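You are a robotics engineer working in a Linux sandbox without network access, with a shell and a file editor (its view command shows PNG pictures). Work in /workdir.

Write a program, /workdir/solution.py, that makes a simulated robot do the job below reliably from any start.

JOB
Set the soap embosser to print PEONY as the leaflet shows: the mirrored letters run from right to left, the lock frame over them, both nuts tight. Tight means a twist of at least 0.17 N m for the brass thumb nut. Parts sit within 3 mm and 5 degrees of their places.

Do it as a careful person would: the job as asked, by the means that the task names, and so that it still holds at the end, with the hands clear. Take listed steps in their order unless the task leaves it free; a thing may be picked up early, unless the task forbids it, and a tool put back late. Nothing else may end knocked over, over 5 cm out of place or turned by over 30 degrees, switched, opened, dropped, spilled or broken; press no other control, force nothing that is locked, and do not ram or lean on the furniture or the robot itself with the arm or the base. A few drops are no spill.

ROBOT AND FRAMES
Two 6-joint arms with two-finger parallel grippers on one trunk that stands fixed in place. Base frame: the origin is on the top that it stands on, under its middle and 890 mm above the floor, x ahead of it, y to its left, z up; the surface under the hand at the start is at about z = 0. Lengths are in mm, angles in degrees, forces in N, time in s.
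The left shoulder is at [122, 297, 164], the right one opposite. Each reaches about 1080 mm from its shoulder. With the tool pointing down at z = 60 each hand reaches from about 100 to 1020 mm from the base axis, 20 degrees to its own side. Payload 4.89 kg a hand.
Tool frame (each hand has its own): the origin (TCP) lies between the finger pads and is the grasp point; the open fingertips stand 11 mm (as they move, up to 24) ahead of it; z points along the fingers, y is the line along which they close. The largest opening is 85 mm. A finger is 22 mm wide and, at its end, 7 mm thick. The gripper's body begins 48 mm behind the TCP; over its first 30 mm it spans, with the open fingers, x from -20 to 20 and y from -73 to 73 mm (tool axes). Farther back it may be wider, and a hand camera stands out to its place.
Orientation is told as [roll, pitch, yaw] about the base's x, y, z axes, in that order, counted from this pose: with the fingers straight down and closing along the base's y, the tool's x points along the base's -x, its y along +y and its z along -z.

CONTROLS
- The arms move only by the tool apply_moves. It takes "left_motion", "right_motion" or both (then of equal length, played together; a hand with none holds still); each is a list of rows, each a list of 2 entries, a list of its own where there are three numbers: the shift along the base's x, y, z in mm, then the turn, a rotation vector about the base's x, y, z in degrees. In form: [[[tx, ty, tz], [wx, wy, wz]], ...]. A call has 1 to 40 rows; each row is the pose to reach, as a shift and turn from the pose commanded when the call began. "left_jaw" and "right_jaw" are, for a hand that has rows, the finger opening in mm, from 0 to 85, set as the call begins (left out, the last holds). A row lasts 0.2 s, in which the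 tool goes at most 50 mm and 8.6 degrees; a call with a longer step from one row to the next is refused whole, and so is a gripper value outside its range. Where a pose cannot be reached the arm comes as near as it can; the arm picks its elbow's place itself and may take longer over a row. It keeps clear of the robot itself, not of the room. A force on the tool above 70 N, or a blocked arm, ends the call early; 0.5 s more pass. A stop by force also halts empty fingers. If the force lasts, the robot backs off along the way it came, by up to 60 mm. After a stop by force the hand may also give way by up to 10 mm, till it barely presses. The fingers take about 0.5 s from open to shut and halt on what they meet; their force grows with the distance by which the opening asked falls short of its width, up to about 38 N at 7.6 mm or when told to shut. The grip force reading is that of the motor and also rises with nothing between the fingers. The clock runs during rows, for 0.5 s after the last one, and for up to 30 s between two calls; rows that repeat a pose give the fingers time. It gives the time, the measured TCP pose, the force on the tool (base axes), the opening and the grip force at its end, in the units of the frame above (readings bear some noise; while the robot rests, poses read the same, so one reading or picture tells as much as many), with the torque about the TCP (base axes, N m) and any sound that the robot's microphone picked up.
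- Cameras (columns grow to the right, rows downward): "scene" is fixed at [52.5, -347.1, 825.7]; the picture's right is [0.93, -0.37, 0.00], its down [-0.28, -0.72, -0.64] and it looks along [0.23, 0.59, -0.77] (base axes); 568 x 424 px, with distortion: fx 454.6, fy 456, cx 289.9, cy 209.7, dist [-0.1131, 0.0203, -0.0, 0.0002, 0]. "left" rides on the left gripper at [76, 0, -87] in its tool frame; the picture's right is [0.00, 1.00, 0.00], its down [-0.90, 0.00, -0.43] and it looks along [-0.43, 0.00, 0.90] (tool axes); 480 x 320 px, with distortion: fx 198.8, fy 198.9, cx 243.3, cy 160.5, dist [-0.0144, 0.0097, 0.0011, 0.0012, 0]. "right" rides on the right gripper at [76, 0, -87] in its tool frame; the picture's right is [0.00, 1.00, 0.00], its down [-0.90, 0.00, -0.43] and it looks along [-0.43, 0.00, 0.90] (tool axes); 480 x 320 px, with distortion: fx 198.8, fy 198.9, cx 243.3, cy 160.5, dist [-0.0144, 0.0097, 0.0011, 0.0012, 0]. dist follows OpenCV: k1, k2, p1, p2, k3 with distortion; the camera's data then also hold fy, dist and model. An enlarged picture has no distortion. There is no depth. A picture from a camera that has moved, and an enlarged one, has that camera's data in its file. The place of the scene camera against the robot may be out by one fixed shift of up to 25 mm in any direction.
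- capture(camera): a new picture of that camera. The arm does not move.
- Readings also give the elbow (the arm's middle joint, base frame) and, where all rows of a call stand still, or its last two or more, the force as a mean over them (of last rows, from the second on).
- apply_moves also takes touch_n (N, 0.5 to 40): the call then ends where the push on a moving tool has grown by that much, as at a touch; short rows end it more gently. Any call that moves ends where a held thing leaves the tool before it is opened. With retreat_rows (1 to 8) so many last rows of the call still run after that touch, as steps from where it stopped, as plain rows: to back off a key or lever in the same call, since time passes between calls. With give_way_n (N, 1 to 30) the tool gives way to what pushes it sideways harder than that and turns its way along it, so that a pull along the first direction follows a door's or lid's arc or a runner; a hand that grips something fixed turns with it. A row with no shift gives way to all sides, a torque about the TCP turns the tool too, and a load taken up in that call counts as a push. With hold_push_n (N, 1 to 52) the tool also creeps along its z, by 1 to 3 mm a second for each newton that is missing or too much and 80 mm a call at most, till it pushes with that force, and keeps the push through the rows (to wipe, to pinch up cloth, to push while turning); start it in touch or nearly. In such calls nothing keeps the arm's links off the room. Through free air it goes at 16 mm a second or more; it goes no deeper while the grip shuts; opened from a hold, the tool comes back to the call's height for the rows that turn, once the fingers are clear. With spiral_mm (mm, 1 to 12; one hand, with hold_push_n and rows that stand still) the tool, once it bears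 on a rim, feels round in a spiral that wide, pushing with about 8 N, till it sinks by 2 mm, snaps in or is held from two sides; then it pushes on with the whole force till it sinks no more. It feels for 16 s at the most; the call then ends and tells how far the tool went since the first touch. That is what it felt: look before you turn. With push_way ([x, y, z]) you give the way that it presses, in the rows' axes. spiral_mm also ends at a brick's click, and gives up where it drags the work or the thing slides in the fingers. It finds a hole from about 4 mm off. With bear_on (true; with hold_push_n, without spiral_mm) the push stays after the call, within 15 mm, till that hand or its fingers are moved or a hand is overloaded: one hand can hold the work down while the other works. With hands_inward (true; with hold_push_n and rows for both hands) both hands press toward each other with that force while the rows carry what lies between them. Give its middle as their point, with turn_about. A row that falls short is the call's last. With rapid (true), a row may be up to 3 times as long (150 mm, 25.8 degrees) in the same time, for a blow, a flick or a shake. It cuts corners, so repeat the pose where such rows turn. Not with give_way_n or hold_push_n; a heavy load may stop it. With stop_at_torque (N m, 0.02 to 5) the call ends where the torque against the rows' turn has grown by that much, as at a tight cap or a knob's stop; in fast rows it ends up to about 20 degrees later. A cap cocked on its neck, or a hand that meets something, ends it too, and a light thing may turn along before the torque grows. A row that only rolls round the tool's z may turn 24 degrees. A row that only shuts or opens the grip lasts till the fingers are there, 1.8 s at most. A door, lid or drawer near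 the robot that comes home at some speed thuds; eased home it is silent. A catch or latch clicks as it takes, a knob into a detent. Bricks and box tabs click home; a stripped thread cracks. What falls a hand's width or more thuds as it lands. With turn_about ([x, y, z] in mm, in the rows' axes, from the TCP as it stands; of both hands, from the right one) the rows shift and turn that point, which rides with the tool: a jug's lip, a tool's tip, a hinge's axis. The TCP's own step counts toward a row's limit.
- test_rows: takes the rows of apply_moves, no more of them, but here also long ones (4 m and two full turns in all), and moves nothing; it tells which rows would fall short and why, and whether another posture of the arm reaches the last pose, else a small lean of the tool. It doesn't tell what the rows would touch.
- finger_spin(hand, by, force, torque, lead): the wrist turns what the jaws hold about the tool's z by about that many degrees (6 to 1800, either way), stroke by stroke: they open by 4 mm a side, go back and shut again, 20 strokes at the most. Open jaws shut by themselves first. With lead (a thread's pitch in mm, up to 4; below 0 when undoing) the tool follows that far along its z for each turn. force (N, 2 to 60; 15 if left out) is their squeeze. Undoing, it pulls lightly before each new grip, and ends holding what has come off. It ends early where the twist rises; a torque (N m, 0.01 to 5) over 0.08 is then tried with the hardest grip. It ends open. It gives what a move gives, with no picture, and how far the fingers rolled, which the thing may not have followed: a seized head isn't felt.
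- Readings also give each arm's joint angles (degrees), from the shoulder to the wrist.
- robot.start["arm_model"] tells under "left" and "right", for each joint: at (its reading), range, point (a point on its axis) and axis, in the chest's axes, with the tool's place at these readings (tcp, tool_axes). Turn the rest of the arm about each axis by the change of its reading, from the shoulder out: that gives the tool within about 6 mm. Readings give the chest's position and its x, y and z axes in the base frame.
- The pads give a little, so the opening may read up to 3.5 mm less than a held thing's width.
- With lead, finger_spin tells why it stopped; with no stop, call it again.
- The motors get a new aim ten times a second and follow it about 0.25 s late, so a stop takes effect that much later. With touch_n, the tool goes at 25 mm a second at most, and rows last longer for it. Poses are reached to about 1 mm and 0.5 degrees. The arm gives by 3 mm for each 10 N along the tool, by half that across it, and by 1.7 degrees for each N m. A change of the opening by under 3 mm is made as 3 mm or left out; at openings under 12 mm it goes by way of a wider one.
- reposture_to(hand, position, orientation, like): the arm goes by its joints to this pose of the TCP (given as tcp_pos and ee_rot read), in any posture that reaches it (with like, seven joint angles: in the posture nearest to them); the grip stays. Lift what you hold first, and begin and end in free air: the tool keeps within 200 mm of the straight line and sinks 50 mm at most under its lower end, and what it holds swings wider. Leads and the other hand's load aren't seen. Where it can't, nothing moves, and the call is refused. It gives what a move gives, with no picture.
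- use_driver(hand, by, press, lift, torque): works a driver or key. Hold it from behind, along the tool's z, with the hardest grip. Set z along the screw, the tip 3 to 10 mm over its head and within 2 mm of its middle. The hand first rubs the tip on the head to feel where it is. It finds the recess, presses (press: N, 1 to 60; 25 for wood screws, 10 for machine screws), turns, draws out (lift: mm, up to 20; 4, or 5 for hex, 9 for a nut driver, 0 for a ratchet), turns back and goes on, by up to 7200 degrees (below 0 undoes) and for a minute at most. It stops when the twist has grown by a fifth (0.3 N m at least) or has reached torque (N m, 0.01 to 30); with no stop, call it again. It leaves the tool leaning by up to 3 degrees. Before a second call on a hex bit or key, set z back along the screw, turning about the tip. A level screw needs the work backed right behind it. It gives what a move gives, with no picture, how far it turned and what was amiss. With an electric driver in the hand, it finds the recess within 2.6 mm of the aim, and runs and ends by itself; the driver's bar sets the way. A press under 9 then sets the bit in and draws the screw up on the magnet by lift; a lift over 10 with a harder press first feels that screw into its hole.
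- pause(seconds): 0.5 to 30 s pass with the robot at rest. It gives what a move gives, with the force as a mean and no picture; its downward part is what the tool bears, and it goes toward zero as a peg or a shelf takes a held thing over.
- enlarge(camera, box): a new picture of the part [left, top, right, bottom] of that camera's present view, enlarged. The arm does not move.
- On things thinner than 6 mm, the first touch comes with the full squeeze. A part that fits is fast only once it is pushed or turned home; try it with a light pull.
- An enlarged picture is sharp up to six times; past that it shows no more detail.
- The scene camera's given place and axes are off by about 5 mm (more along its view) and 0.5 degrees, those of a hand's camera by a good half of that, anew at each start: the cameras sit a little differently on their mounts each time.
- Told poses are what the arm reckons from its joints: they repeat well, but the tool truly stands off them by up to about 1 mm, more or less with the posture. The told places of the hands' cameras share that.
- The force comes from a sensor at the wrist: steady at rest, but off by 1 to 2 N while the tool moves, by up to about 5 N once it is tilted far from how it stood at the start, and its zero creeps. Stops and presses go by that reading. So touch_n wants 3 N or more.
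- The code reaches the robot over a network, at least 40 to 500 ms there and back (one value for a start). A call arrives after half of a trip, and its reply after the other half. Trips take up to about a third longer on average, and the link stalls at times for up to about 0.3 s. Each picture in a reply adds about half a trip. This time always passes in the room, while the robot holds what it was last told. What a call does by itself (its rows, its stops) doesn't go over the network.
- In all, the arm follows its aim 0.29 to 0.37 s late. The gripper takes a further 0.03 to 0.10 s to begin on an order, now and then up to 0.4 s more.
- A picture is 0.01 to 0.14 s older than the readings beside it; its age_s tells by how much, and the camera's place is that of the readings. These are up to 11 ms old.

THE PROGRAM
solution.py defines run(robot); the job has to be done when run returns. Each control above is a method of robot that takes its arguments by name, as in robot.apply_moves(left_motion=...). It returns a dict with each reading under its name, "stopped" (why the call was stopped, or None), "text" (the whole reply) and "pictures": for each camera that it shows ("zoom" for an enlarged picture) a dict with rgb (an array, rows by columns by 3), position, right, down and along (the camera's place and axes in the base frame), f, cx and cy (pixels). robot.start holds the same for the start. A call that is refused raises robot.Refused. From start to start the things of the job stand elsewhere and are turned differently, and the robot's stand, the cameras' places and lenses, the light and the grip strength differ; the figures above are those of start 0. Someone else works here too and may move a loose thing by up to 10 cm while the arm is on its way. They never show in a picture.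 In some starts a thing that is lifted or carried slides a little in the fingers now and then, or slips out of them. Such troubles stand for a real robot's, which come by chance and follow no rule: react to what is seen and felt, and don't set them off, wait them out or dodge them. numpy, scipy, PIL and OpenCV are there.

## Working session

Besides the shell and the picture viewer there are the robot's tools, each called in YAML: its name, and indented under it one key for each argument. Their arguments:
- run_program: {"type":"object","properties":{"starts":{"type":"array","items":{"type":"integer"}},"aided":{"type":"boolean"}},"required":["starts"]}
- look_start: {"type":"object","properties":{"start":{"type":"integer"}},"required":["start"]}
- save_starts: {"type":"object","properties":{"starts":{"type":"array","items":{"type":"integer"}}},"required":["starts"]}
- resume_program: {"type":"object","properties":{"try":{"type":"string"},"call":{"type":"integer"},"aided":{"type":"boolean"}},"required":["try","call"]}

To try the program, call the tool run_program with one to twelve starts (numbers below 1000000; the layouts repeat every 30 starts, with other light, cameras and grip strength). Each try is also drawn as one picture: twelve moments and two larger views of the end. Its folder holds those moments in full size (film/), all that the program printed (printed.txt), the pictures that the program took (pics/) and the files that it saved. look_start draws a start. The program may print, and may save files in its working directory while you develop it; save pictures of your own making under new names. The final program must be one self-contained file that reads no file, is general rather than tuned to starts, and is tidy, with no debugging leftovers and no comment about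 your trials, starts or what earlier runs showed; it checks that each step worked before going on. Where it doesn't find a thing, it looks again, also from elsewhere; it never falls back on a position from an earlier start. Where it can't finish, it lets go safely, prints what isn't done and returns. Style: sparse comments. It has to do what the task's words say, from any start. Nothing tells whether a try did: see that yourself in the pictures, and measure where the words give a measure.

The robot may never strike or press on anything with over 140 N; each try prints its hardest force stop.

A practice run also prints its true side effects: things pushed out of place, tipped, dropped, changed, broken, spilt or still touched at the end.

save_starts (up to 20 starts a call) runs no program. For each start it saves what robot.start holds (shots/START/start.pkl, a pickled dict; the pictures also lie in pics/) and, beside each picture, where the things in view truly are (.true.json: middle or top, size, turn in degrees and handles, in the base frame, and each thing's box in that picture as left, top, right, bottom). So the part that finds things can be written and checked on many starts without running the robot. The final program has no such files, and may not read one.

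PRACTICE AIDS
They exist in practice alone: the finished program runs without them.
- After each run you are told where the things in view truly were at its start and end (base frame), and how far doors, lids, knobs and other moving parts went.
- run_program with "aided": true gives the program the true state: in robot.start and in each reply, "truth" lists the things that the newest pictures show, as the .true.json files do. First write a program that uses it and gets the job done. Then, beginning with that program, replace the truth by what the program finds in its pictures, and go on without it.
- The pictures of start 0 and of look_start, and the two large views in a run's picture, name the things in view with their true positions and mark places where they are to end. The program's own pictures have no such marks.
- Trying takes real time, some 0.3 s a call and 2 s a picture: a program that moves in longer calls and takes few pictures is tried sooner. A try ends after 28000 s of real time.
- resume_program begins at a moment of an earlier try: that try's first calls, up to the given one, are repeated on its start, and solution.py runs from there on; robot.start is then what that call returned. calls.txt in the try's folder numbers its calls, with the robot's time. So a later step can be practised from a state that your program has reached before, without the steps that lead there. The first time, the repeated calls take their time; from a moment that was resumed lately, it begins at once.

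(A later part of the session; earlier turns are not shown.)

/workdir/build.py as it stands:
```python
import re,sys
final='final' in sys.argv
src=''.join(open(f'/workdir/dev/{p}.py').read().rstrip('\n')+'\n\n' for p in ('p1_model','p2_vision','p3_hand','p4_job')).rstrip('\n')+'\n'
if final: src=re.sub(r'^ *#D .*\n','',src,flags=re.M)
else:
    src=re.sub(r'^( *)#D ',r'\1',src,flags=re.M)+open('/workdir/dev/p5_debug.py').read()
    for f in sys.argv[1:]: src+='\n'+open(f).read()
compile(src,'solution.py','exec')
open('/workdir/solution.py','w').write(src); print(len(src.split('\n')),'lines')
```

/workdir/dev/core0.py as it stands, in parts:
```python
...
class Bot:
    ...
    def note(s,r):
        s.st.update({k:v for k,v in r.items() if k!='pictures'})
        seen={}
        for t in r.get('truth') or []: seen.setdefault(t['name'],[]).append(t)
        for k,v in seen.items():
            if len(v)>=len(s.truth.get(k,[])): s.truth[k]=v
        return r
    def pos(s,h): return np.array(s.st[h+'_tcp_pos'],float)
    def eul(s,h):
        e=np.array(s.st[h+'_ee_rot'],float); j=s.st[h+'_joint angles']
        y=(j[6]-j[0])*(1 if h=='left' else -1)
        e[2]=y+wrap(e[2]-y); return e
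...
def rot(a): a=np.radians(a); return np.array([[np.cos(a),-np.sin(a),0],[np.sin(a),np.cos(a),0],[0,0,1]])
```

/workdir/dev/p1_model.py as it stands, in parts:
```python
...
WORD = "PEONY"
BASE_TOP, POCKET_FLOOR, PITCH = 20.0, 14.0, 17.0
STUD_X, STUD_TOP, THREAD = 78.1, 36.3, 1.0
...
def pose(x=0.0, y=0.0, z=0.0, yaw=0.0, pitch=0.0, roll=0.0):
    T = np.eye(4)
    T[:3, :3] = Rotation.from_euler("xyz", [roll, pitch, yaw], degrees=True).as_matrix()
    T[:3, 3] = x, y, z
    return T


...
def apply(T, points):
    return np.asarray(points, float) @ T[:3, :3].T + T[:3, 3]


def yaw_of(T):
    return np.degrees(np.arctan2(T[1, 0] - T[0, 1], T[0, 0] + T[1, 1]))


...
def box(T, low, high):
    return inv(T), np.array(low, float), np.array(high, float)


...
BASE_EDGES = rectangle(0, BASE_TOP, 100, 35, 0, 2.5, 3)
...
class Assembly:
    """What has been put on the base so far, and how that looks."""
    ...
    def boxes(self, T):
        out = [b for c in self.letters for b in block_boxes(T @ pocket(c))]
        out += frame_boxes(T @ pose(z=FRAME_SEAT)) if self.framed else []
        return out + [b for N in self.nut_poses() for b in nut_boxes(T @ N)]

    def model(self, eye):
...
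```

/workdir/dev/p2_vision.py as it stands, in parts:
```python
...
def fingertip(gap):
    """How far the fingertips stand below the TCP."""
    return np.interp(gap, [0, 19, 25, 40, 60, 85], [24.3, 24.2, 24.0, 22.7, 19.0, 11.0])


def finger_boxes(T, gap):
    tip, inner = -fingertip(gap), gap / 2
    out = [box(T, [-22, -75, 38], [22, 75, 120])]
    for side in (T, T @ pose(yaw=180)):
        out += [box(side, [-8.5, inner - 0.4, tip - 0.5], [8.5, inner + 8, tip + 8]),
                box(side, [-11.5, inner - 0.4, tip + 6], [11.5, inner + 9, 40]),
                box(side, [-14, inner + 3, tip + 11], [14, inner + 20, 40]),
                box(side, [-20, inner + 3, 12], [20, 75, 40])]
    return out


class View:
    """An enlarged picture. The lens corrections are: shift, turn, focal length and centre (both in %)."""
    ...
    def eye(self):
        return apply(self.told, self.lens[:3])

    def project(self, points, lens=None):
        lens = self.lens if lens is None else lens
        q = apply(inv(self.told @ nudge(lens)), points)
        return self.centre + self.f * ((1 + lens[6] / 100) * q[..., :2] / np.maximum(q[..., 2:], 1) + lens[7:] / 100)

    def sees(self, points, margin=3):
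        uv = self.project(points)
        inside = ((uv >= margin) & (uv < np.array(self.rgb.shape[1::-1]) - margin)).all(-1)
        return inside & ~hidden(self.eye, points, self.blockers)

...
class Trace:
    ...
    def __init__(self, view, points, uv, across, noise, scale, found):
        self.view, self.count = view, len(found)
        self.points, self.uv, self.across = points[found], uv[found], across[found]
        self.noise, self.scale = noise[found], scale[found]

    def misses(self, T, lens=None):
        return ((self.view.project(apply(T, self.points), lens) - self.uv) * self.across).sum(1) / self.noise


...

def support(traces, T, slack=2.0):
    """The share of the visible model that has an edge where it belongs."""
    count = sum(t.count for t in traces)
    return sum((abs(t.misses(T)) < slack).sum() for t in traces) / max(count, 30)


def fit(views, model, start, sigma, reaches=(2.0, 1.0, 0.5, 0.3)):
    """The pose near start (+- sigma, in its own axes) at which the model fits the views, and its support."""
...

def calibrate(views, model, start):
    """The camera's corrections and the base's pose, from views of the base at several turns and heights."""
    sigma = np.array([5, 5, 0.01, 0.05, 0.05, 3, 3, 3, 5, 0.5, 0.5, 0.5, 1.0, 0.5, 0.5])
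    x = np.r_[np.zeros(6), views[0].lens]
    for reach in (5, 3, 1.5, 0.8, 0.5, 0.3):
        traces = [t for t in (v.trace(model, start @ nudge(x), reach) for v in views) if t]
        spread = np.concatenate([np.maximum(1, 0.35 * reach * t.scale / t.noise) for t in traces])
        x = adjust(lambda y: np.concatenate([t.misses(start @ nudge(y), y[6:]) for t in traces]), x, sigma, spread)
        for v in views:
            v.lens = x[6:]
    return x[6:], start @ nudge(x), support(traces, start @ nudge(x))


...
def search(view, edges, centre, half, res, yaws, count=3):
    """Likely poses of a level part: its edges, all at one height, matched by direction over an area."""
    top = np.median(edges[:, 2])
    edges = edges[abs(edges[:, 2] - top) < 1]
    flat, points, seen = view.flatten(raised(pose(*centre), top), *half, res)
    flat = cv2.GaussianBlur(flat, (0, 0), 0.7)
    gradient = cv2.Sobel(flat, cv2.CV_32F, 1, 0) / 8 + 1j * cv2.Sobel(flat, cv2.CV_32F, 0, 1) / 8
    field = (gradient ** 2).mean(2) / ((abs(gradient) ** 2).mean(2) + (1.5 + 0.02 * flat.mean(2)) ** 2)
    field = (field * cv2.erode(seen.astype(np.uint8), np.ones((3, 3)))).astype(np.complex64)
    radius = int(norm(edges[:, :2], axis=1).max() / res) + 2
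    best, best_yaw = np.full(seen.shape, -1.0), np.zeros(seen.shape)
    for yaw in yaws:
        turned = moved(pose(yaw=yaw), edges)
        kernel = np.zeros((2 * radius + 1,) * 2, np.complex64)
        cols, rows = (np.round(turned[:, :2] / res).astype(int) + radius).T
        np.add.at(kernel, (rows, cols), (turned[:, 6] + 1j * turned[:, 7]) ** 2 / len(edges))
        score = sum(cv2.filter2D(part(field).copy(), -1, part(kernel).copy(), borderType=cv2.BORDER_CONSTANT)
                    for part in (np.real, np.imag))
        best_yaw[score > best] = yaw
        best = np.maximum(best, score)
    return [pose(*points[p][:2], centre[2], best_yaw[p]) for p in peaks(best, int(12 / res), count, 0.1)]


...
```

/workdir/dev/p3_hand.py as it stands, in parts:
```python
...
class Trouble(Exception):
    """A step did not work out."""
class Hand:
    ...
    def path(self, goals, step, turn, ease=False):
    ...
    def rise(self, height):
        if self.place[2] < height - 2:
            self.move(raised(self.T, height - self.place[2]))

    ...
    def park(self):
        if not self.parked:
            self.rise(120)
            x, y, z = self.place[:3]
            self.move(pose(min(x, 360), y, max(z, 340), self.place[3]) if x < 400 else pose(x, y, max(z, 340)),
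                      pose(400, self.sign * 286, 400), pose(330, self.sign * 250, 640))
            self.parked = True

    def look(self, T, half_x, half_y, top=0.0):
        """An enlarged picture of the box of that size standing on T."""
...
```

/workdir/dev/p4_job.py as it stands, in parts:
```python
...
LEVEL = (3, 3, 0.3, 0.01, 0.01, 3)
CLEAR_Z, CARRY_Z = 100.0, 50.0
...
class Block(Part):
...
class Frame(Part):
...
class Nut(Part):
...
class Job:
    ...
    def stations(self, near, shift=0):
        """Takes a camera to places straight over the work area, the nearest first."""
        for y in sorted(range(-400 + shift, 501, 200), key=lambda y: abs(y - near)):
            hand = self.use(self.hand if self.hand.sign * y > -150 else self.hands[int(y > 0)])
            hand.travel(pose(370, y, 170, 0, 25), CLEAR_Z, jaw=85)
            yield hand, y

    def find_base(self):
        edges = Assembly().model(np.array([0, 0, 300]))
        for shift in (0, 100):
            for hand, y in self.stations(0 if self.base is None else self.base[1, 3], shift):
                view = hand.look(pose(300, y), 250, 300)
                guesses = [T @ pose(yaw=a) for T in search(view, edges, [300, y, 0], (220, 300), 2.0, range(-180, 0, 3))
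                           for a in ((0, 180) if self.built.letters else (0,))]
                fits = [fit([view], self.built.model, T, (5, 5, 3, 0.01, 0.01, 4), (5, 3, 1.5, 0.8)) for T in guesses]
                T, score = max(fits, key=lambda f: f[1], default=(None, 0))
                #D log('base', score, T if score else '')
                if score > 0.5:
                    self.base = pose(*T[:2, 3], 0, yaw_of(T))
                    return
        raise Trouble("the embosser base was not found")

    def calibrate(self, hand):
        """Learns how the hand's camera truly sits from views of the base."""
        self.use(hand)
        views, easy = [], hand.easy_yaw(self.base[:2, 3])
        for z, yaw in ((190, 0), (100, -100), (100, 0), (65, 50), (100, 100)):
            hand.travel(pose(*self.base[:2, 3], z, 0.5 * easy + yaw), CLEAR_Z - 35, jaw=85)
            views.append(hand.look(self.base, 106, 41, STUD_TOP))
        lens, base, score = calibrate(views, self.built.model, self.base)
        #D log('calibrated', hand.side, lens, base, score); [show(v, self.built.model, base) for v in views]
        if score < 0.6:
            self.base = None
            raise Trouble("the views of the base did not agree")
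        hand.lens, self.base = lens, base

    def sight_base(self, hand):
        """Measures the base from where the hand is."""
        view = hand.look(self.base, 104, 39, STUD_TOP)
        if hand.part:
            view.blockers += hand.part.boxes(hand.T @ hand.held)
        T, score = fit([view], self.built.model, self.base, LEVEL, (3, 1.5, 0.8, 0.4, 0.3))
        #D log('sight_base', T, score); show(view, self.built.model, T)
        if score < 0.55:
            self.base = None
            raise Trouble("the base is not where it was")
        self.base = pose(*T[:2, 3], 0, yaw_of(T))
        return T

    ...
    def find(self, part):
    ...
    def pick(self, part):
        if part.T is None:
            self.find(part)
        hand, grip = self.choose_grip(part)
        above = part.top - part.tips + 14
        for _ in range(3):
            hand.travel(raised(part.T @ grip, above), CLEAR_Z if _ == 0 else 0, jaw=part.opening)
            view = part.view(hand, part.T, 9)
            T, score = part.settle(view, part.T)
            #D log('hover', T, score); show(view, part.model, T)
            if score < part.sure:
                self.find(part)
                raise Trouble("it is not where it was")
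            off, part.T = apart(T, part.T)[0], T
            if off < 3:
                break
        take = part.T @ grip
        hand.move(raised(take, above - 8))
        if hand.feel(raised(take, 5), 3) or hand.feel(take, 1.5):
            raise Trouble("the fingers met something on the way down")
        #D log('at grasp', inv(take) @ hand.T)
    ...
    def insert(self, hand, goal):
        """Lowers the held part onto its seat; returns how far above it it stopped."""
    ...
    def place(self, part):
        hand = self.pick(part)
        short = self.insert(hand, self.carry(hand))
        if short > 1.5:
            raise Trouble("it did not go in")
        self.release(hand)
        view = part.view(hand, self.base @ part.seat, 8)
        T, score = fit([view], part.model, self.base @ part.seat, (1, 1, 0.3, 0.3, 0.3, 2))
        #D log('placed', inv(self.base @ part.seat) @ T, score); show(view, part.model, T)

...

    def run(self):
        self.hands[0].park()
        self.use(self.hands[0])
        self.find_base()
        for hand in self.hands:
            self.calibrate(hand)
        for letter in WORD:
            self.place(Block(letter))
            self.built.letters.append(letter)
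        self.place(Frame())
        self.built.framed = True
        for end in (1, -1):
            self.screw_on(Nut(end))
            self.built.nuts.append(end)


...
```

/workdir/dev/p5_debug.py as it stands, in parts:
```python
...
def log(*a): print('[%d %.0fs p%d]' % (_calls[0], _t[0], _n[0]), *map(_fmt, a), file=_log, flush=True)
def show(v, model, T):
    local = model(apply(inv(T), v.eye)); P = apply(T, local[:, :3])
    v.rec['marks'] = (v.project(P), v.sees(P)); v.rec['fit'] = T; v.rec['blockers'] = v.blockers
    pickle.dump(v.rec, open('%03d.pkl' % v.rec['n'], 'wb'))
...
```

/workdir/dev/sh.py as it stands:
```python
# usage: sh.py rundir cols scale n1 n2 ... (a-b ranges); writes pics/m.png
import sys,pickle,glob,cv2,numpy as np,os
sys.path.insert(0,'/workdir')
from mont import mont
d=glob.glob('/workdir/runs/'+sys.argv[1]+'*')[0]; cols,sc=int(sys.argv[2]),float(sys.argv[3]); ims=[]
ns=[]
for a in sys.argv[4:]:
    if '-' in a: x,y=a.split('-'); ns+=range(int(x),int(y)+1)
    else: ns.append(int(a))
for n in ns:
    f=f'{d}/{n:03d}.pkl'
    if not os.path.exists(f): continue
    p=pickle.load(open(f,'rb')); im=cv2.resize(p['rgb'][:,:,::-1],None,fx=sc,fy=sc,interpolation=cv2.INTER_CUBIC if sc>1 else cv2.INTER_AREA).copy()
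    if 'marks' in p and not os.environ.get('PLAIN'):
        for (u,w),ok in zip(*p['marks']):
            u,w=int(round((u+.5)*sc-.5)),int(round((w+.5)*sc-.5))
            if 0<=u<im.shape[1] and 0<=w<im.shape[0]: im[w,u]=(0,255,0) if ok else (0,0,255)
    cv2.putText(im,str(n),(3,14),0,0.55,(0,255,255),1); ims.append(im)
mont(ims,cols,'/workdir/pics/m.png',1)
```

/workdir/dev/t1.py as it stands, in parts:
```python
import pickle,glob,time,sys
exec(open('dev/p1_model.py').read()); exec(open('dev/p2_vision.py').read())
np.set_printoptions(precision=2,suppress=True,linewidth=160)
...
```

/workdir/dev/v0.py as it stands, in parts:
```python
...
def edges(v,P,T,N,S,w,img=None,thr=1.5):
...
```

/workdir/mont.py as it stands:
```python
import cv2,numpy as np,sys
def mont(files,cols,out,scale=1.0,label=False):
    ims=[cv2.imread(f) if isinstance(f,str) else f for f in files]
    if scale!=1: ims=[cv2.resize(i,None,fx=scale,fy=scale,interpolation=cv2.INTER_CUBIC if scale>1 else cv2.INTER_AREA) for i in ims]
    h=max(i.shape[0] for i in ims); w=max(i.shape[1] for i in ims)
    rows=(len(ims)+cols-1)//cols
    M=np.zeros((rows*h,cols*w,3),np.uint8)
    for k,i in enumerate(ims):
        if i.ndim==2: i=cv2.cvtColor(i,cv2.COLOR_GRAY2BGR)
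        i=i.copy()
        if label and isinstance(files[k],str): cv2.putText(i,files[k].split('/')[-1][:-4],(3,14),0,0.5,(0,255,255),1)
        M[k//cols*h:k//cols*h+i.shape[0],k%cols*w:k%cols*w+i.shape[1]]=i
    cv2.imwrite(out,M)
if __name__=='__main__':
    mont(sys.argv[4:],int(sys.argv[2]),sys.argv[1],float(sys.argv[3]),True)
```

View /workdir/pics/m.png

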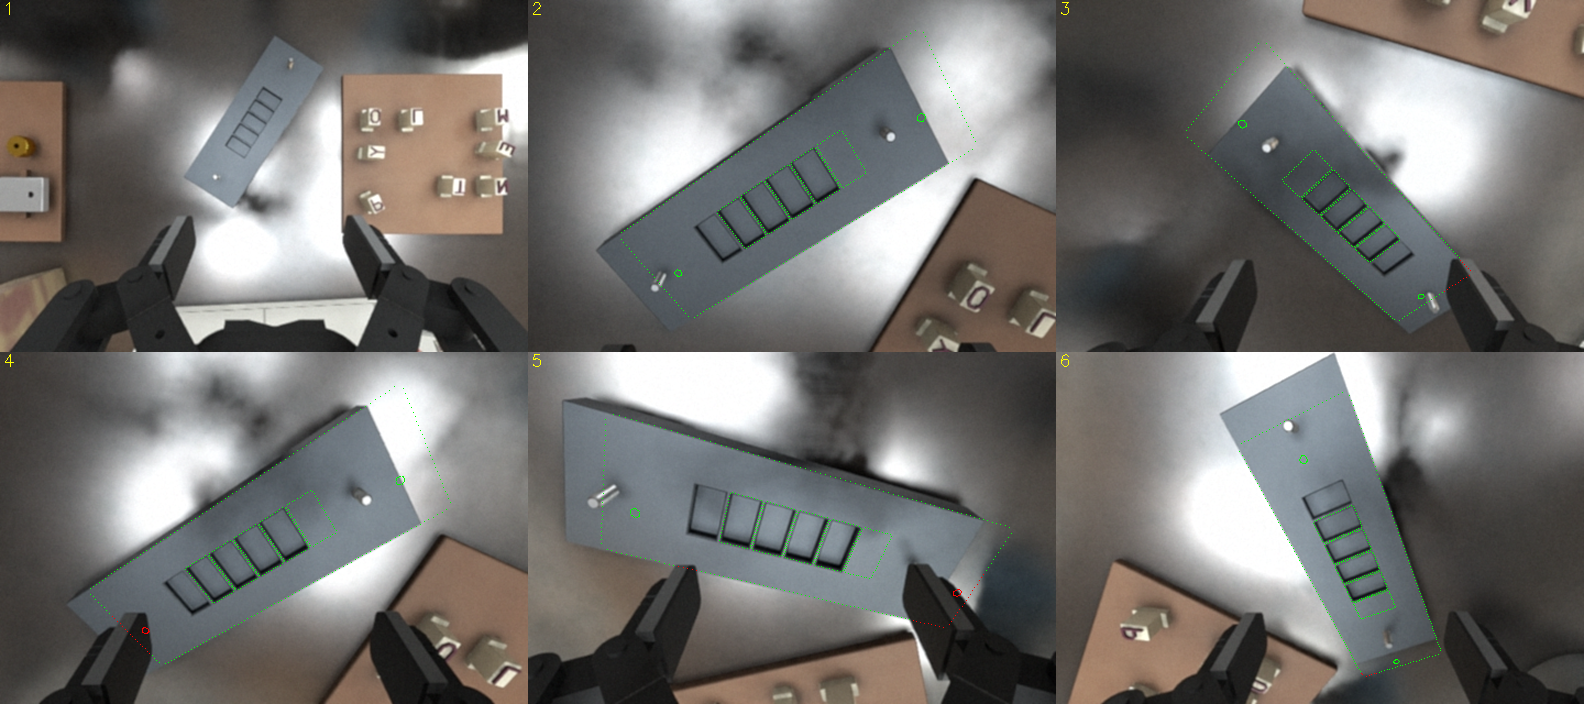

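```bash
cd /workdir; python - <<'EOF'
import re
p='dev/p2_vision.py'; s=open(p).read()
s=s.replace('''        self.view, self.count = view, len(found)
''','''        self.view, self.directions = view, across.T @ across
''')
s=s.replace('''    """The share of the visible model that has an edge where it belongs."""
    count = sum(t.count for t in traces)
    return sum((abs(t.misses(T)) < slack).sum() for t in traces) / max(count, 30)
''','''    """The share of the visible model that has an edge where it belongs, in the direction where that is least."""
    shares = []
    for t in traces:
        good = t.across[abs(t.misses(T)) < slack]
        shares.append(np.linalg.eigvals(np.linalg.solve(t.directions + 2 * np.eye(2), good.T @ good)).real.min())
    return np.mean(shares)
''')
s=s.replace('''    radius = int(norm(edges[:, :2], axis=1).max() / res) + 2
''','''    weight = 1 / ((edges[:, 6:8] @ edges[:, 6:8].T) ** 2).sum(1) / 2
    radius = int(norm(edges[:, :2], axis=1).max() / res) + 2
''').replace("(turned[:, 6] + 1j * turned[:, 7]) ** 2 / len(edges))","weight * (turned[:, 6] + 1j * turned[:, 7]) ** 2)")
open(p,'w').write(s)
p='dev/p4_job.py'; s=open(p).read()
a=s.index("    def find_base(self):"); b=s.index("    def calibrate(self, hand):")
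s=s[:a]+'''    def fit_base(self, view, guesses, sigma):
        """The pockets look alike, so the poses one pocket along are tried too."""
        fits = [fit([view], self.built.model, T @ pose(x=x), sigma, (4, 2, 1, 0.5, 0.3))
                for T in guesses for x in (0, -PITCH, PITCH)]
        return max(fits, key=lambda f: f[1])

    def find_base(self):
        for shift in (0, 100):
            for hand, y in self.stations(0 if self.base is None else self.base[1, 3], shift):
                view = hand.look(pose(300, y), 250, 300)
                for guess in search(view, BASE_EDGES, [300, y, 0], (220, 300), 2.0, range(-180, 0, 3), 2):
                    close = hand.look(guess, 125, 45, STUD_TOP)
                    guesses = [guess, guess @ pose(yaw=180)] if self.built.letters else [guess]
                    T, score = self.fit_base(close, guesses, (5, 5, 6, 0.01, 0.01, 4))
                    #D log('base', score, guess, T); show(close, self.built.model, T)
                    if score > 0.5:
                        self.base = pose(*T[:2, 3], 0, yaw_of(T))
                        return
        raise Trouble("the embosser base was not found")

'''+s[b:]
s=s.replace("T, score = fit([view], self.built.model, self.base, LEVEL, (3, 1.5, 0.8, 0.4, 0.3))","T, score = self.fit_base(view, [self.base], LEVEL)")
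open(p,'w').write(s)
EOF
cat > dev/off.py <<'EOF'
import pickle,glob,time,sys
for p in ('p1_model','p2_vision','p3_hand','p4_job'): exec(open(f'/workdir/dev/{p}.py').read())
np.set_printoptions(precision=2,suppress=True,linewidth=200)
sys.path.insert(0,'/workdir'); from mont import mont
def load(run,n,lens=None):
    p=pickle.load(open(glob.glob(f'/workdir/runs/{run}*')[0]+f'/{n:03d}.pkl','rb'))
    v=View(p,p['lens'] if lens is None else lens,p['blockers']); v.p=p; return v
def fm(a):
    e = Rotation.from_matrix(a[:3, :3]).as_euler('xyz', degrees=True)
    return '<%.2f %.2f %.2f | %.2f %.2f %.2f>' % (*a[:3, 3], *e[::-1])
def draw(v,model,T,sc=2):
    im=cv2.resize(v.rgb.astype(np.uint8)[:,:,::-1],None,fx=sc,fy=sc,interpolation=cv2.INTER_CUBIC)
    local=model(apply(inv(T),v.eye)); P=apply(T,local[:,:3]); s=v.sees(P)
    for (u,w),ok in zip(v.project(P),s): cv2.circle(im,(int(round(sc*(u+.5)-.5)),int(round(sc*(w+.5)-.5))),1 if sc>1.5 else 0,(0,255,0) if ok else (0,0,255),-1)
    return im
EOF
python - <<'EOF'
exec(open('/workdir/dev/off.py').read())
v=load('011',1)
for T in search(v,BASE_EDGES,[300,0,0],(220,300),2.0,range(-180,0,3),3): print(fm(T))
v=load('011',2); A=Assembly()
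for x in (-17,-8,0,8,17): 
    T,s=fit([v],A.model,pose(268,-15,0,-33)@pose(x),(5,5,6,.01,.01,4),(4,2,1,.5,.3)); print(x,fm(T),s)
EOF
python build.py
```

```text
<274.00 -14.00 0.00 | -33.00 0.00 0.00>
<298.00 240.00 0.00 | -180.00 0.00 0.00>
<306.00 -268.00 0.00 | -180.00 0.00 0.00>
-17 <253.61 -3.74 -1.01 | -32.92 -0.00 0.00> 0.26839397047427804
-8 <265.62 -11.59 -0.49 | -32.88 -0.00 -0.00> 0.18999479488826992
0 <269.87 -11.31 -7.71 | -32.94 -0.00 -0.00> 0.6569970309072172
8 <278.23 -19.67 -0.96 | -32.89 0.00 -0.00> 0.16469839243493933
17 <281.46 -21.72 -1.11 | -32.89 0.00 0.00> 0.20358973963987026
954 lines
```

run_program:
  starts: [3]

```text
start 3: the program ran to its end; ended at 131 s after 64 calls; force stops 0; side effects: none; picture: runs/012_start3/film.png
truly, at the start (base frame, mm): embosser base middle [268.0, -15.0, 18.0], turned -33.0 degrees; letter p block middle [364.0, 125.0, 21.0], turned -64.0 degrees; letter e block middle [302.0, 272.0, 21.0], turned 156.0 degrees; letter o block middle [265.0, 123.0, 21.0], turned -92.0 degrees; letter n block middle [345.0, 267.0, 21.0], turned -87.0 degrees; letter y block middle [305.0, 125.0, 21.0], turned 176.0 degrees; lock frame middle [351.0, -356.0, 19.0], turned -91.0 degrees; brass thumb nut middle [295.0, -294.0, 16.0], turned -149.0 degrees; brass thumb nut middle [294.0, -365.0, 16.0], turned -140.0 degrees; soap embosser leaflet middle [585.0, 68.0, 133.0], turned -87.0 degrees; soap loaf middle [579.0, -261.0, 49.0], turned 14.0 degrees; soap loaf middle [608.0, -354.0, 49.0], turned 14.0 degrees; letter t block middle [345.0, 219.0, 21.0], turned -94.0 degrees; letter board middle [305.0, 195.0, 4.0], turned -90.0 degrees; lock frame board middle [311.0, -355.0, 8.0],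 turned -91.0 degrees; letter m block middle [265.0, 267.0, 21.0], turned -87.0 degrees
truly, at the end (base frame, mm): embosser base middle [268.0, -15.0, 18.0], turned -33.0 degrees; letter p block middle [296.0, -34.0, 27.0], turned -33.0 degrees; letter e block middle [302.0, 272.0, 21.0], turned 156.0 degrees; letter o block middle [265.0, 123.0, 21.0], turned -92.0 degrees; letter n block middle [345.0, 267.0, 21.0], turned -87.0 degrees; letter y block middle [305.0, 125.0, 21.0], turned 176.0 degrees; lock frame middle [351.0, -356.0, 19.0], turned -91.0 degrees; brass thumb nut middle [295.0, -294.0, 16.0], turned -149.0 degrees; brass thumb nut middle [294.0, -365.0, 16.0], turned -140.0 degrees; letter t block middle [345.0, 219.0, 21.0], turned -94.0 degrees; letter board middle [305.0, 195.0, 4.0], turned -90.0 degrees; letter l block middle [265.0, 171.0, 21.0], turned -88.0 degrees; letter m block middle [265.0, 267.0, 21.0], turned -87.0 degrees; soap embosser leaflet middle [585.0, 68.0, 133.0], turned -87.0 degrees; wire drying rack middle [254.0, 456.0, 11.0], turned -89.0 degrees
Not done: it is not where it was
```

```bash
cd /workdir; cat runs/012_start3/log.txt; ls runs/012_start3 | tail -8
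```

```text
[5 14s p2] base 0.34 <274.00 -14.00 0.00 | -33.00 0.00 0.00> <257.32 -4.90 -5.91 | -32.90 -0.00 -0.00>
[6 14s p3] base 0.17 <298.00 240.00 0.00 | -180.00 0.00 0.00> <314.93 239.27 1.32 | -179.67 0.00 0.00>
[9 18s p5] base 0.51 <272.00 -20.00 0.00 | -33.00 0.00 0.00> <267.09 -12.72 -8.06 | -32.90 0.00 -0.00>
[19 38s p10] calibrated right [-3.61  1.   -7.85  0.2   0.11  0.22  0.27 -0.12 -0.48] <268.97 -14.46 -0.00 | -33.15 -0.01 -0.01> 0.72
[32 71s p15] calibrated left [-0.39 -1.44  5.43 -0.1  -0.13 -0.17  0.12 -0.04 -0.04] <268.65 -15.27 0.00 | -33.22 0.02 -0.03> 0.69
[35 76s p17] find letter P <364.95 124.57 8.00 | -60.00 0.00 0.00> <364.98 124.73 7.98 | -64.21 0.00 0.00> 0.91
[35 76s p17] grip left 0.00 <363.67 127.43 42.68 | -64.21 0.00 0.00> <294.60 -32.24 48.69 | -33.22 0.02 -0.03>
[37 83s p18] hover <364.81 124.72 8.62 | -64.23 0.00 0.00> 0.63
[40 88s p18] at grasp <0.91 -0.45 0.18 | 0.13 -0.10 0.10>
[42 90s p19] held 18.80 <1.84 0.54 -34.92 | 0.02 1.16 -0.13> 0.59 free <1.92 0.52 -35.17 | -0.05 1.58 -0.31>
[45 93s p20] check_hold 18.80 <3.52 0.57 -37.32 | 0.21 1.17 -0.04> 0.65
[46 93s p21] sight_base <268.36 -15.32 -0.16 | -33.13 0.02 -0.03> 0.73
[47 97s p21] insert 12.00 False <0.55 0.84 11.88 | 0.05 -0.05 -0.10> [-0.3, -0.2, 0.0] [0.04, -0.06, 0.02]
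[48 98s p21] insert 8.00 False <-0.02 -0.44 7.79 | 0.05 -0.05 -0.10> [-0.5, -0.2, -0.1] [0.04, -0.08, 0.01]
[49 101s p21] insert -2 True <-0.12 0.05 1.19 | 0.05 0.15 0.30> [-0.1, -0.3, 0.4] [0.04, -0.02, 0.02]
[52 104s p22] placed <0.38 -0.59 0.36 | -0.07 0.11 0.03> 0.40
[56 108s p24] find letter E <302.59 271.54 8.00 | 156.00 0.00 0.00> <302.77 271.58 8.05 | 155.67 0.00 0.00> 0.83
[56 108s p24] grip left 0.81 <305.50 270.35 42.75 | 155.67 0.00 0.00> <280.09 -22.97 48.70 | -33.13 0.00 0.00>
[58 119s p25] hover <303.05 271.84 8.69 | 155.76 0.00 0.00> 0.50
[62 128s p27] find letter E <302.84 271.58 8.00 | 156.00 0.00 0.00> <302.84 271.78 8.05 | 155.71 0.00 0.00> 0.81
[62 128s p27] TROUBLE it is not where it was
[62 128s p27] end, cpu 11.67
027.pkl
calls.txt
film
film.png
log.txt
pics
printed.txt
solution.py
```

```bash
cd /workdir; python dev/sh.py 012 3 1.25 2 5 15 18 19 20 21 22 25
```

```text
(no output)
```

View /workdir/pics/m.png

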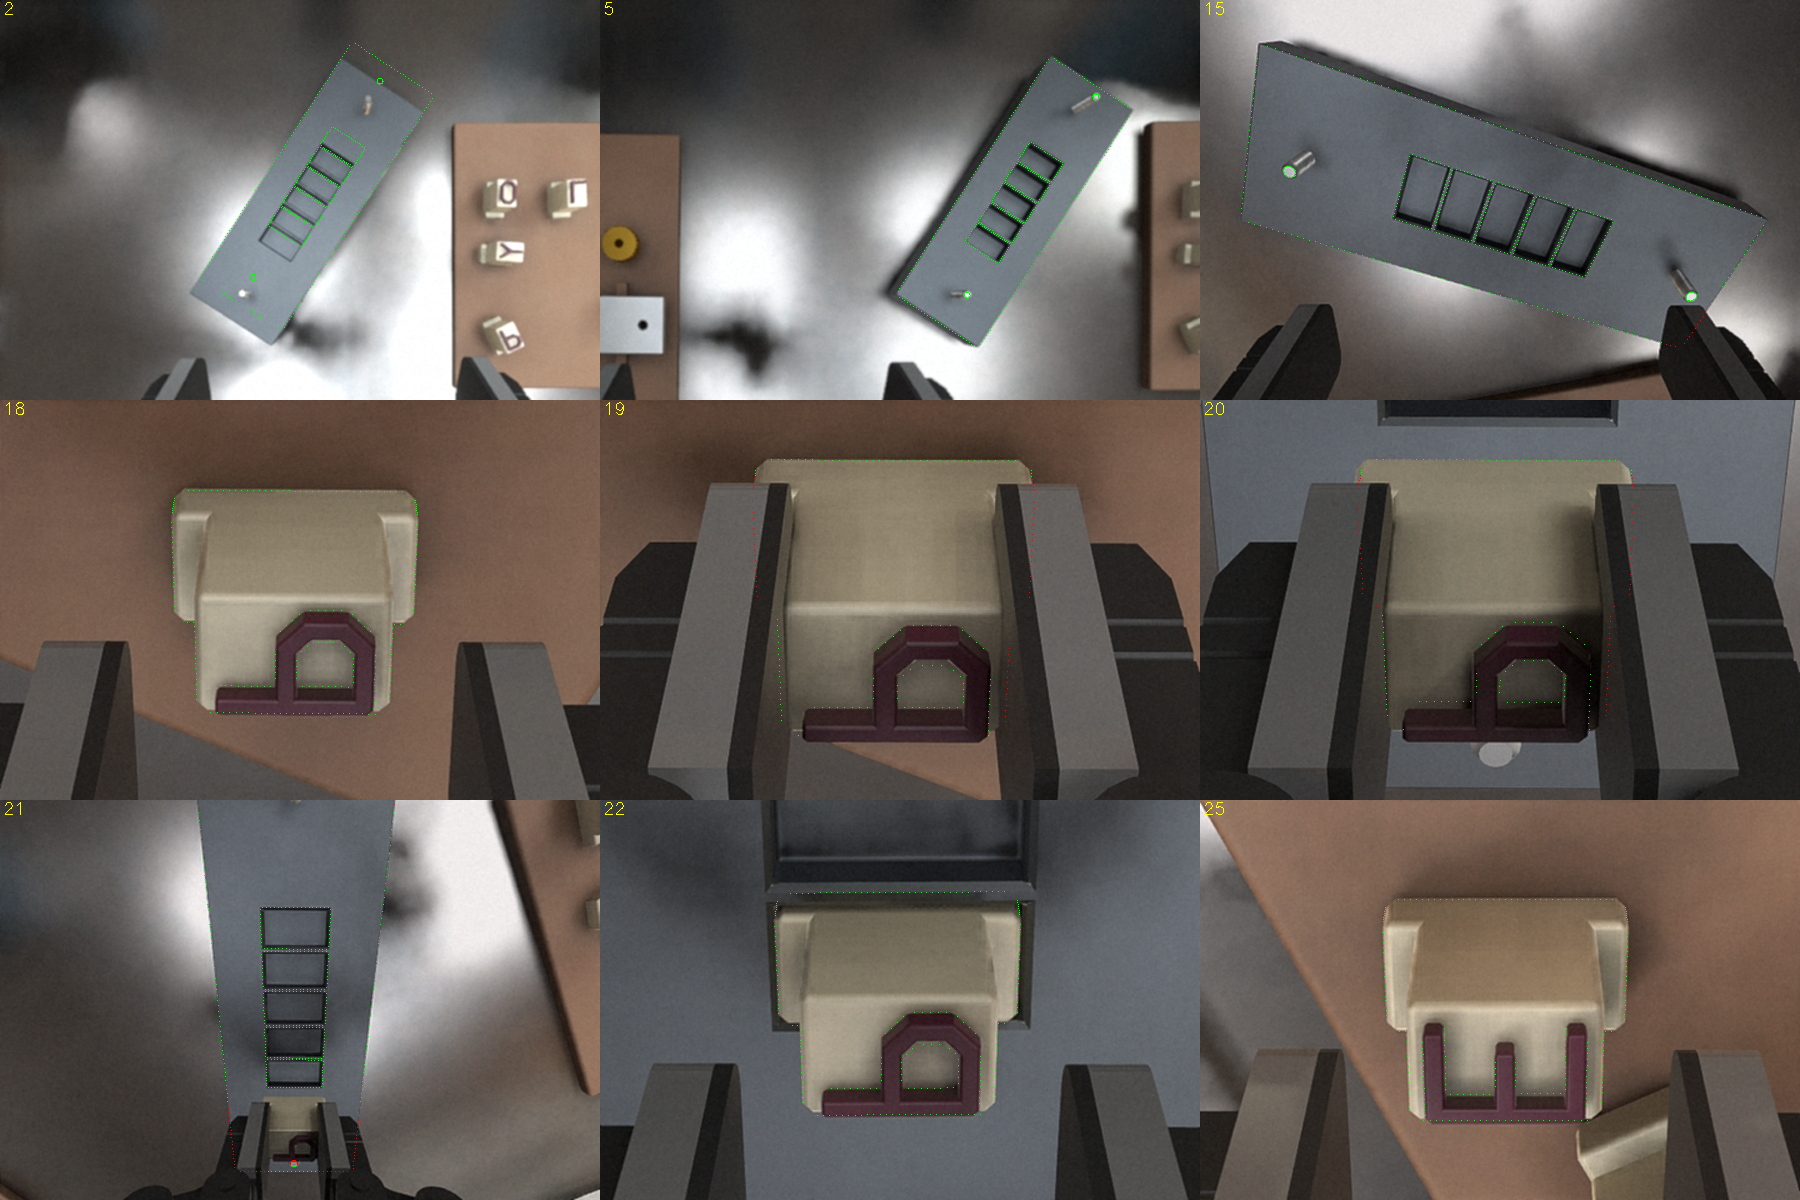

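```bash
cd /workdir; python - <<'EOF'
p='dev/p2_vision.py'; s=open(p).read()
s=s.replace("def support(traces, T, slack=2.0):","def support(traces, T):")
s=s.replace("good = t.across[abs(t.misses(T)) < slack]","good = t.across[abs(t.misses(T)) * t.noise < 0.6 + 0.25 * t.scale]")
s=s.replace("tip, inner = -fingertip(gap), gap / 2","tip, inner = -fingertip(gap), gap / 2 - 0.9")
s=s.replace("[8.5, inner + 8, tip + 8]","[8.5, inner + 9, tip + 8]").replace("[11.5, inner + 9, 40]","[11.5, inner + 10, 40]").replace("[14, inner + 20, 40]","[14, inner + 21, 40]")
open(p,'w').write(s)
p='dev/p4_job.py'; s=open(p).read()
a=s.index("    def fit_base(self"); b=s.index("    def find_base(self")
s=s[:a]+'''    def fit_base(self, view, guess, sigma):
        """The pockets look alike, so the poses one pocket along are tried too."""
        T, _ = fit([view], self.built.model, guess, sigma, (6, 3, 1.5))
        return best(fit([view], self.built.model, T @ pose(x=x), sigma, (3, 1.5, 0.8, 0.4)) for x in (0, -PITCH, PITCH))

'''+s[b:]
s=s.replace('''                    guesses = [guess, guess @ pose(yaw=180)] if self.built.letters else [guess]
                    T, score = self.fit_base(close, guesses, (5, 5, 6, 0.01, 0.01, 4))
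''','''                    T, score = best(self.fit_base(close, guess @ pose(yaw=turn), (5, 5, 6, 0.01, 0.01, 4))
                                    for turn in ((0, 180) if self.built.letters else (0,)))
''')
s=s.replace("self.fit_base(view, [self.base], LEVEL)","self.fit_base(view, self.base, LEVEL)")
s=s.replace("return max(fits, key=lambda f: f[1])","return best(fits)")
s=s.replace('''        view = part.view(hand, self.base @ part.seat, 8)
''','''        view = part.view(hand, self.base @ part.seat, 8)
        view.blockers += [box(self.base, [-100, -35, 0], [100, 35, BASE_TOP])] + self.built.boxes(self.base)
''')
a=s.index("    def run(self):")
s=s[:a]+'''    def attempt(self, name, step, *arguments):
        for _ in range(3):
            try:
                if self.base is None:
                    self.find_base()
                return step(*arguments)
            except Trouble as trouble:
                print(f"{name}: {trouble}")
                #D show(self.hand.look(pose(*self.hand.place[:2]), 120, 120), frame_model, pose(z=-1000))
                if self.hand.part:
                    raise
                self.hand.rise(CLEAR_Z)
                for part in arguments:
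                    if isinstance(part, Part):
                        self.find(part)
        raise Trouble(name)

    def run(self):
        self.hands[0].park()
        for hand in self.hands:
            self.attempt("camera", self.calibrate, hand)
        for letter in WORD:
            self.attempt(letter, self.place, Block(letter))
            self.built.letters.append(letter)
        self.attempt("frame", self.place, Frame())
        self.built.framed = True
        for end in (1, -1):
            self.attempt("nut", self.screw_on, Nut(end))
            self.built.nuts.append(end)


def run(robot):
    try:
        Job(robot).run()
    except Trouble as trouble:
        print("Not done:", trouble)
'''
s=s.replace('''                self.find(part)
                raise Trouble("it is not where it was")''','''                raise Trouble("it is not where it was")''')
open(p,'w').write(s)
p='dev/p2_vision.py'; s=open(p).read()
s=s.replace('''def calibrate(views''','''def best(fits):
    return max(fits, key=lambda f: f[1])


def calibrate(views''')
open(p,'w').write(s)
EOF
python build.py
```

```text
972 lines
```

run_program:
  starts: [3]

```text
start 3: the program ran to its end; ended at 140 s after 69 calls; force stops 0; side effects: st e is still touched; picture: runs/013_start3/film.png
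truly, at the start (base frame, mm): embosser base middle [268.0, -15.0, 18.0], turned -33.0 degrees; letter p block middle [364.0, 125.0, 21.0], turned -64.0 degrees; letter e block middle [302.0, 272.0, 21.0], turned 156.0 degrees; letter o block middle [265.0, 123.0, 21.0], turned -92.0 degrees; letter n block middle [345.0, 267.0, 21.0], turned -87.0 degrees; letter y block middle [305.0, 125.0, 21.0], turned 176.0 degrees; lock frame middle [351.0, -356.0, 19.0], turned -91.0 degrees; brass thumb nut middle [295.0, -294.0, 16.0], turned -149.0 degrees; brass thumb nut middle [294.0, -365.0, 16.0], turned -140.0 degrees; soap embosser leaflet middle [585.0, 68.0, 133.0], turned -87.0 degrees; soap loaf middle [579.0, -261.0, 49.0], turned 14.0 degrees; soap loaf middle [608.0, -354.0, 49.0], turned 14.0 degrees; letter t block middle [345.0, 219.0, 21.0], turned -94.0 degrees; letter board middle [305.0, 195.0, 4.0], turned -90.0 degrees; lock frame board middle [311.0, -355.0, 8.0], turned -91.0 degrees; letter m block middle [265.0, 267.0, 21.0], turned -87.0 degrees
truly, at the end (base frame, mm): embosser base middle [268.0, -15.0, 18.0], turned -33.0 degrees; letter p block middle [297.0, -34.0, 27.0], turned -33.0 degrees; letter e block middle [283.0, -24.0, 32.0], turned -33.0 degrees; letter o block middle [265.0, 123.0, 21.0], turned -92.0 degrees; letter n block middle [345.0, 267.0, 21.0], turned -87.0 degrees; lock frame middle [351.0, -356.0, 19.0], turned -91.0 degrees; brass thumb nut middle [295.0, -294.0, 16.0], turned -149.0 degrees; brass thumb nut middle [294.0, -365.0, 16.0], turned -140.0 degrees; letter l block middle [265.0, 171.0, 21.0], turned -88.0 degrees; letter board middle [305.0, 195.0, 4.0], turned -90.0 degrees; letter t block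 middle [345.0, 219.0, 21.0], turned -94.0 degrees; letter m block middle [265.0, 267.0, 21.0], turned -87.0 degrees; soap embosser leaflet middle [585.0, 68.0, 133.0], turned -87.0 degrees; lock frame board middle [311.0, -355.0, 8.0], turned -91.0 degrees; soap loaf middle [579.0, -261.0, 49.0], turned 14.0 degrees
E: it did not go in
Not done: it did not go in
```

```bash
cd /workdir; cat runs/013_start3/log.txt; ls runs/013_start3 | tail -9 | head -3; python dev/sh.py 013 3 1.25 20-28
```

```text
[5 14s p2] base 0.70 <272.00 -14.00 0.00 | -33.00 0.00 0.00> <267.98 -12.39 -7.08 | -32.92 -0.00 -0.00>
[15 34s p7] calibrated right [-3.52  0.78 -7.5   0.05  0.23  0.24  0.17  0.09 -0.35] <268.98 -14.40 -0.00 | -33.16 -0.01 -0.02> 0.75
[28 67s p12] calibrated left [-0.27 -1.51  5.43 -0.19 -0.21 -0.06  0.15 -0.16  0.15] <268.58 -15.14 0.00 | -33.32 0.01 -0.03> 0.78
[31 72s p14] find letter P <364.72 124.57 8.00 | -66.00 0.00 0.00> <364.43 124.53 8.02 | -64.34 0.00 0.00> 0.90
[31 72s p14] grip left 0.00 <363.13 127.24 42.72 | -64.34 0.00 0.00> <294.51 -32.15 48.70 | -33.32 0.01 -0.03>
[33 79s p15] hover <364.68 124.68 8.69 | -64.23 0.00 0.00> 0.97
[36 84s p15] at grasp <0.30 0.43 0.41 | 0.03 0.20 -0.20>
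[38 86s p16] held 18.80 <2.33 0.38 -34.97 | -0.10 0.86 0.24> 0.92 free <1.93 0.55 -34.35 | 0.17 0.74 0.67>
[41 90s p17] check_hold 18.80 <1.80 0.19 -33.18 | -0.09 -0.84 0.05> 0.76
[42 90s p18] sight_base <268.55 -15.26 -0.16 | -33.24 0.01 -0.03> 0.80
[43 94s p18] insert 12.00 False <0.40 0.35 11.73 | -0.07 0.05 -0.03> [-0.4, -0.2, 0.1] [0.03, -0.05, 0.02]
[44 95s p18] insert 8.00 False <-0.51 0.04 8.64 | -0.07 0.05 -0.03> [-0.3, -0.5, 0.1] [0.07, -0.05, 0.01]
[45 98s p18] insert -2 True <-0.42 0.32 1.14 | -0.07 0.05 -0.03> [-0.6, 0.2, 0.6] [0.01, -0.05, 0.0]
[48 101s p19] placed <0.63 0.27 0.38 | 0.04 -0.15 0.05> 0.89
[52 105s p21] find letter E <302.64 271.82 8.00 | 156.00 0.00 0.00> <302.74 271.94 8.01 | 155.52 0.00 0.00> 0.89
[52 105s p21] grip left 0.80 <305.47 270.69 42.71 | 155.52 0.00 0.00> <280.26 -22.93 48.70 | -33.24 0.00 0.00>
[54 116s p22] hover <303.03 271.71 8.79 | 155.63 0.00 0.00> 0.88
[57 121s p22] at grasp <0.43 0.16 -0.09 | -0.03 0.10 -0.00>
[59 123s p23] held 18.80 <2.11 -0.19 -34.39 | -0.12 0.84 0.02> 0.94 free <1.77 -0.19 -33.94 | -0.07 1.10 0.04>
[62 132s p24] check_hold 18.80 <-1.37 0.23 -32.34 | 0.23 9.42 -0.41> 0.68
[63 132s p25] sight_base <268.43 -15.10 -0.34 | -33.24 0.00 0.00> 0.89
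[64 136s p25] insert 12.00 False <0.18 0.39 11.88 | 0.12 -0.06 0.23> [0.1, -0.5, 0.2] [0.07, 0.01, 0.02]
[65 138s p25] insert 8.00 False <-0.11 0.23 8.78 | 0.12 0.14 -0.47> [-0.3, -0.4, 0.2] [0.07, -0.03, 0.0]
[66 140s p25] insert -2 True <-0.15 0.23 6.08 | 0.12 0.14 -0.47> [-0.8, -0.6, 0.3] [0.12, -0.07, 0.02]
[66 140s p25] TROUBLE it did not go in
[67 140s p26] end, cpu 8.83
025.pkl
026.pkl
calls.txt
```

View /workdir/pics/m.png

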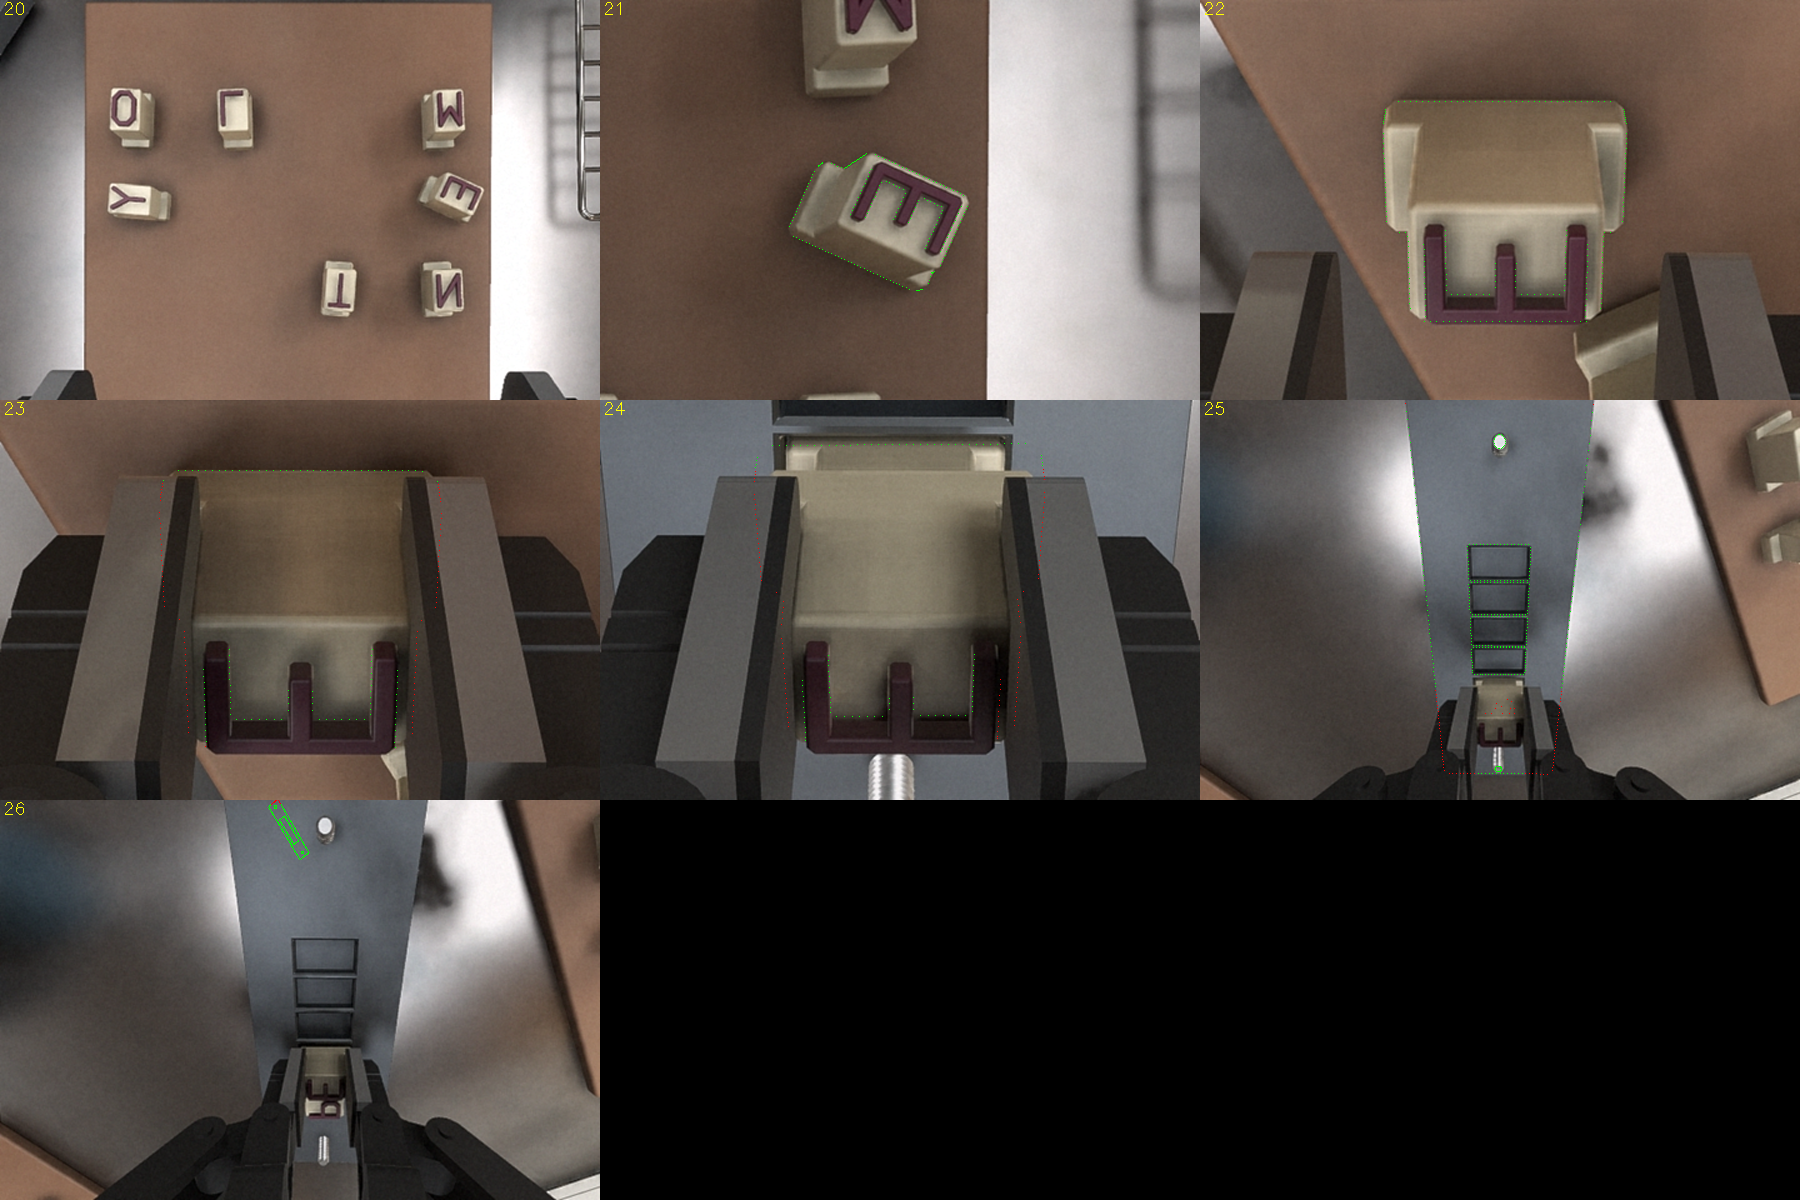

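```bash
cd /workdir; tail -5 runs/013_start3/calls.txt | cut -c1-250; cat dev/core0.py > solution.py; cat >> solution.py <<'EOF'

def run(robot):
    b=Bot(robot); h='left'; p0=b.pos(h); R=rot(b.eul(h)[2]); print(p0,b.eul(h))
    r=b.note(robot.apply_moves(left_motion=[[[0,0,0],[0,0,0]]]*3,hold_push_n=8,spiral_mm=2))
    print(r['text'][:900]); print('moved',(b.pos(h)-p0)@R, r['stopped'])
    r=b.note(robot.pause(seconds=0.5)); print(r['left_force'],(b.pos(h)-p0)@R)
EOF
```

```text
65 132.9 s enlarge
66 136.4 s apply_moves
67 138.0 s apply_moves
68 139.8 s apply_moves
69 140.0 s enlarge
```

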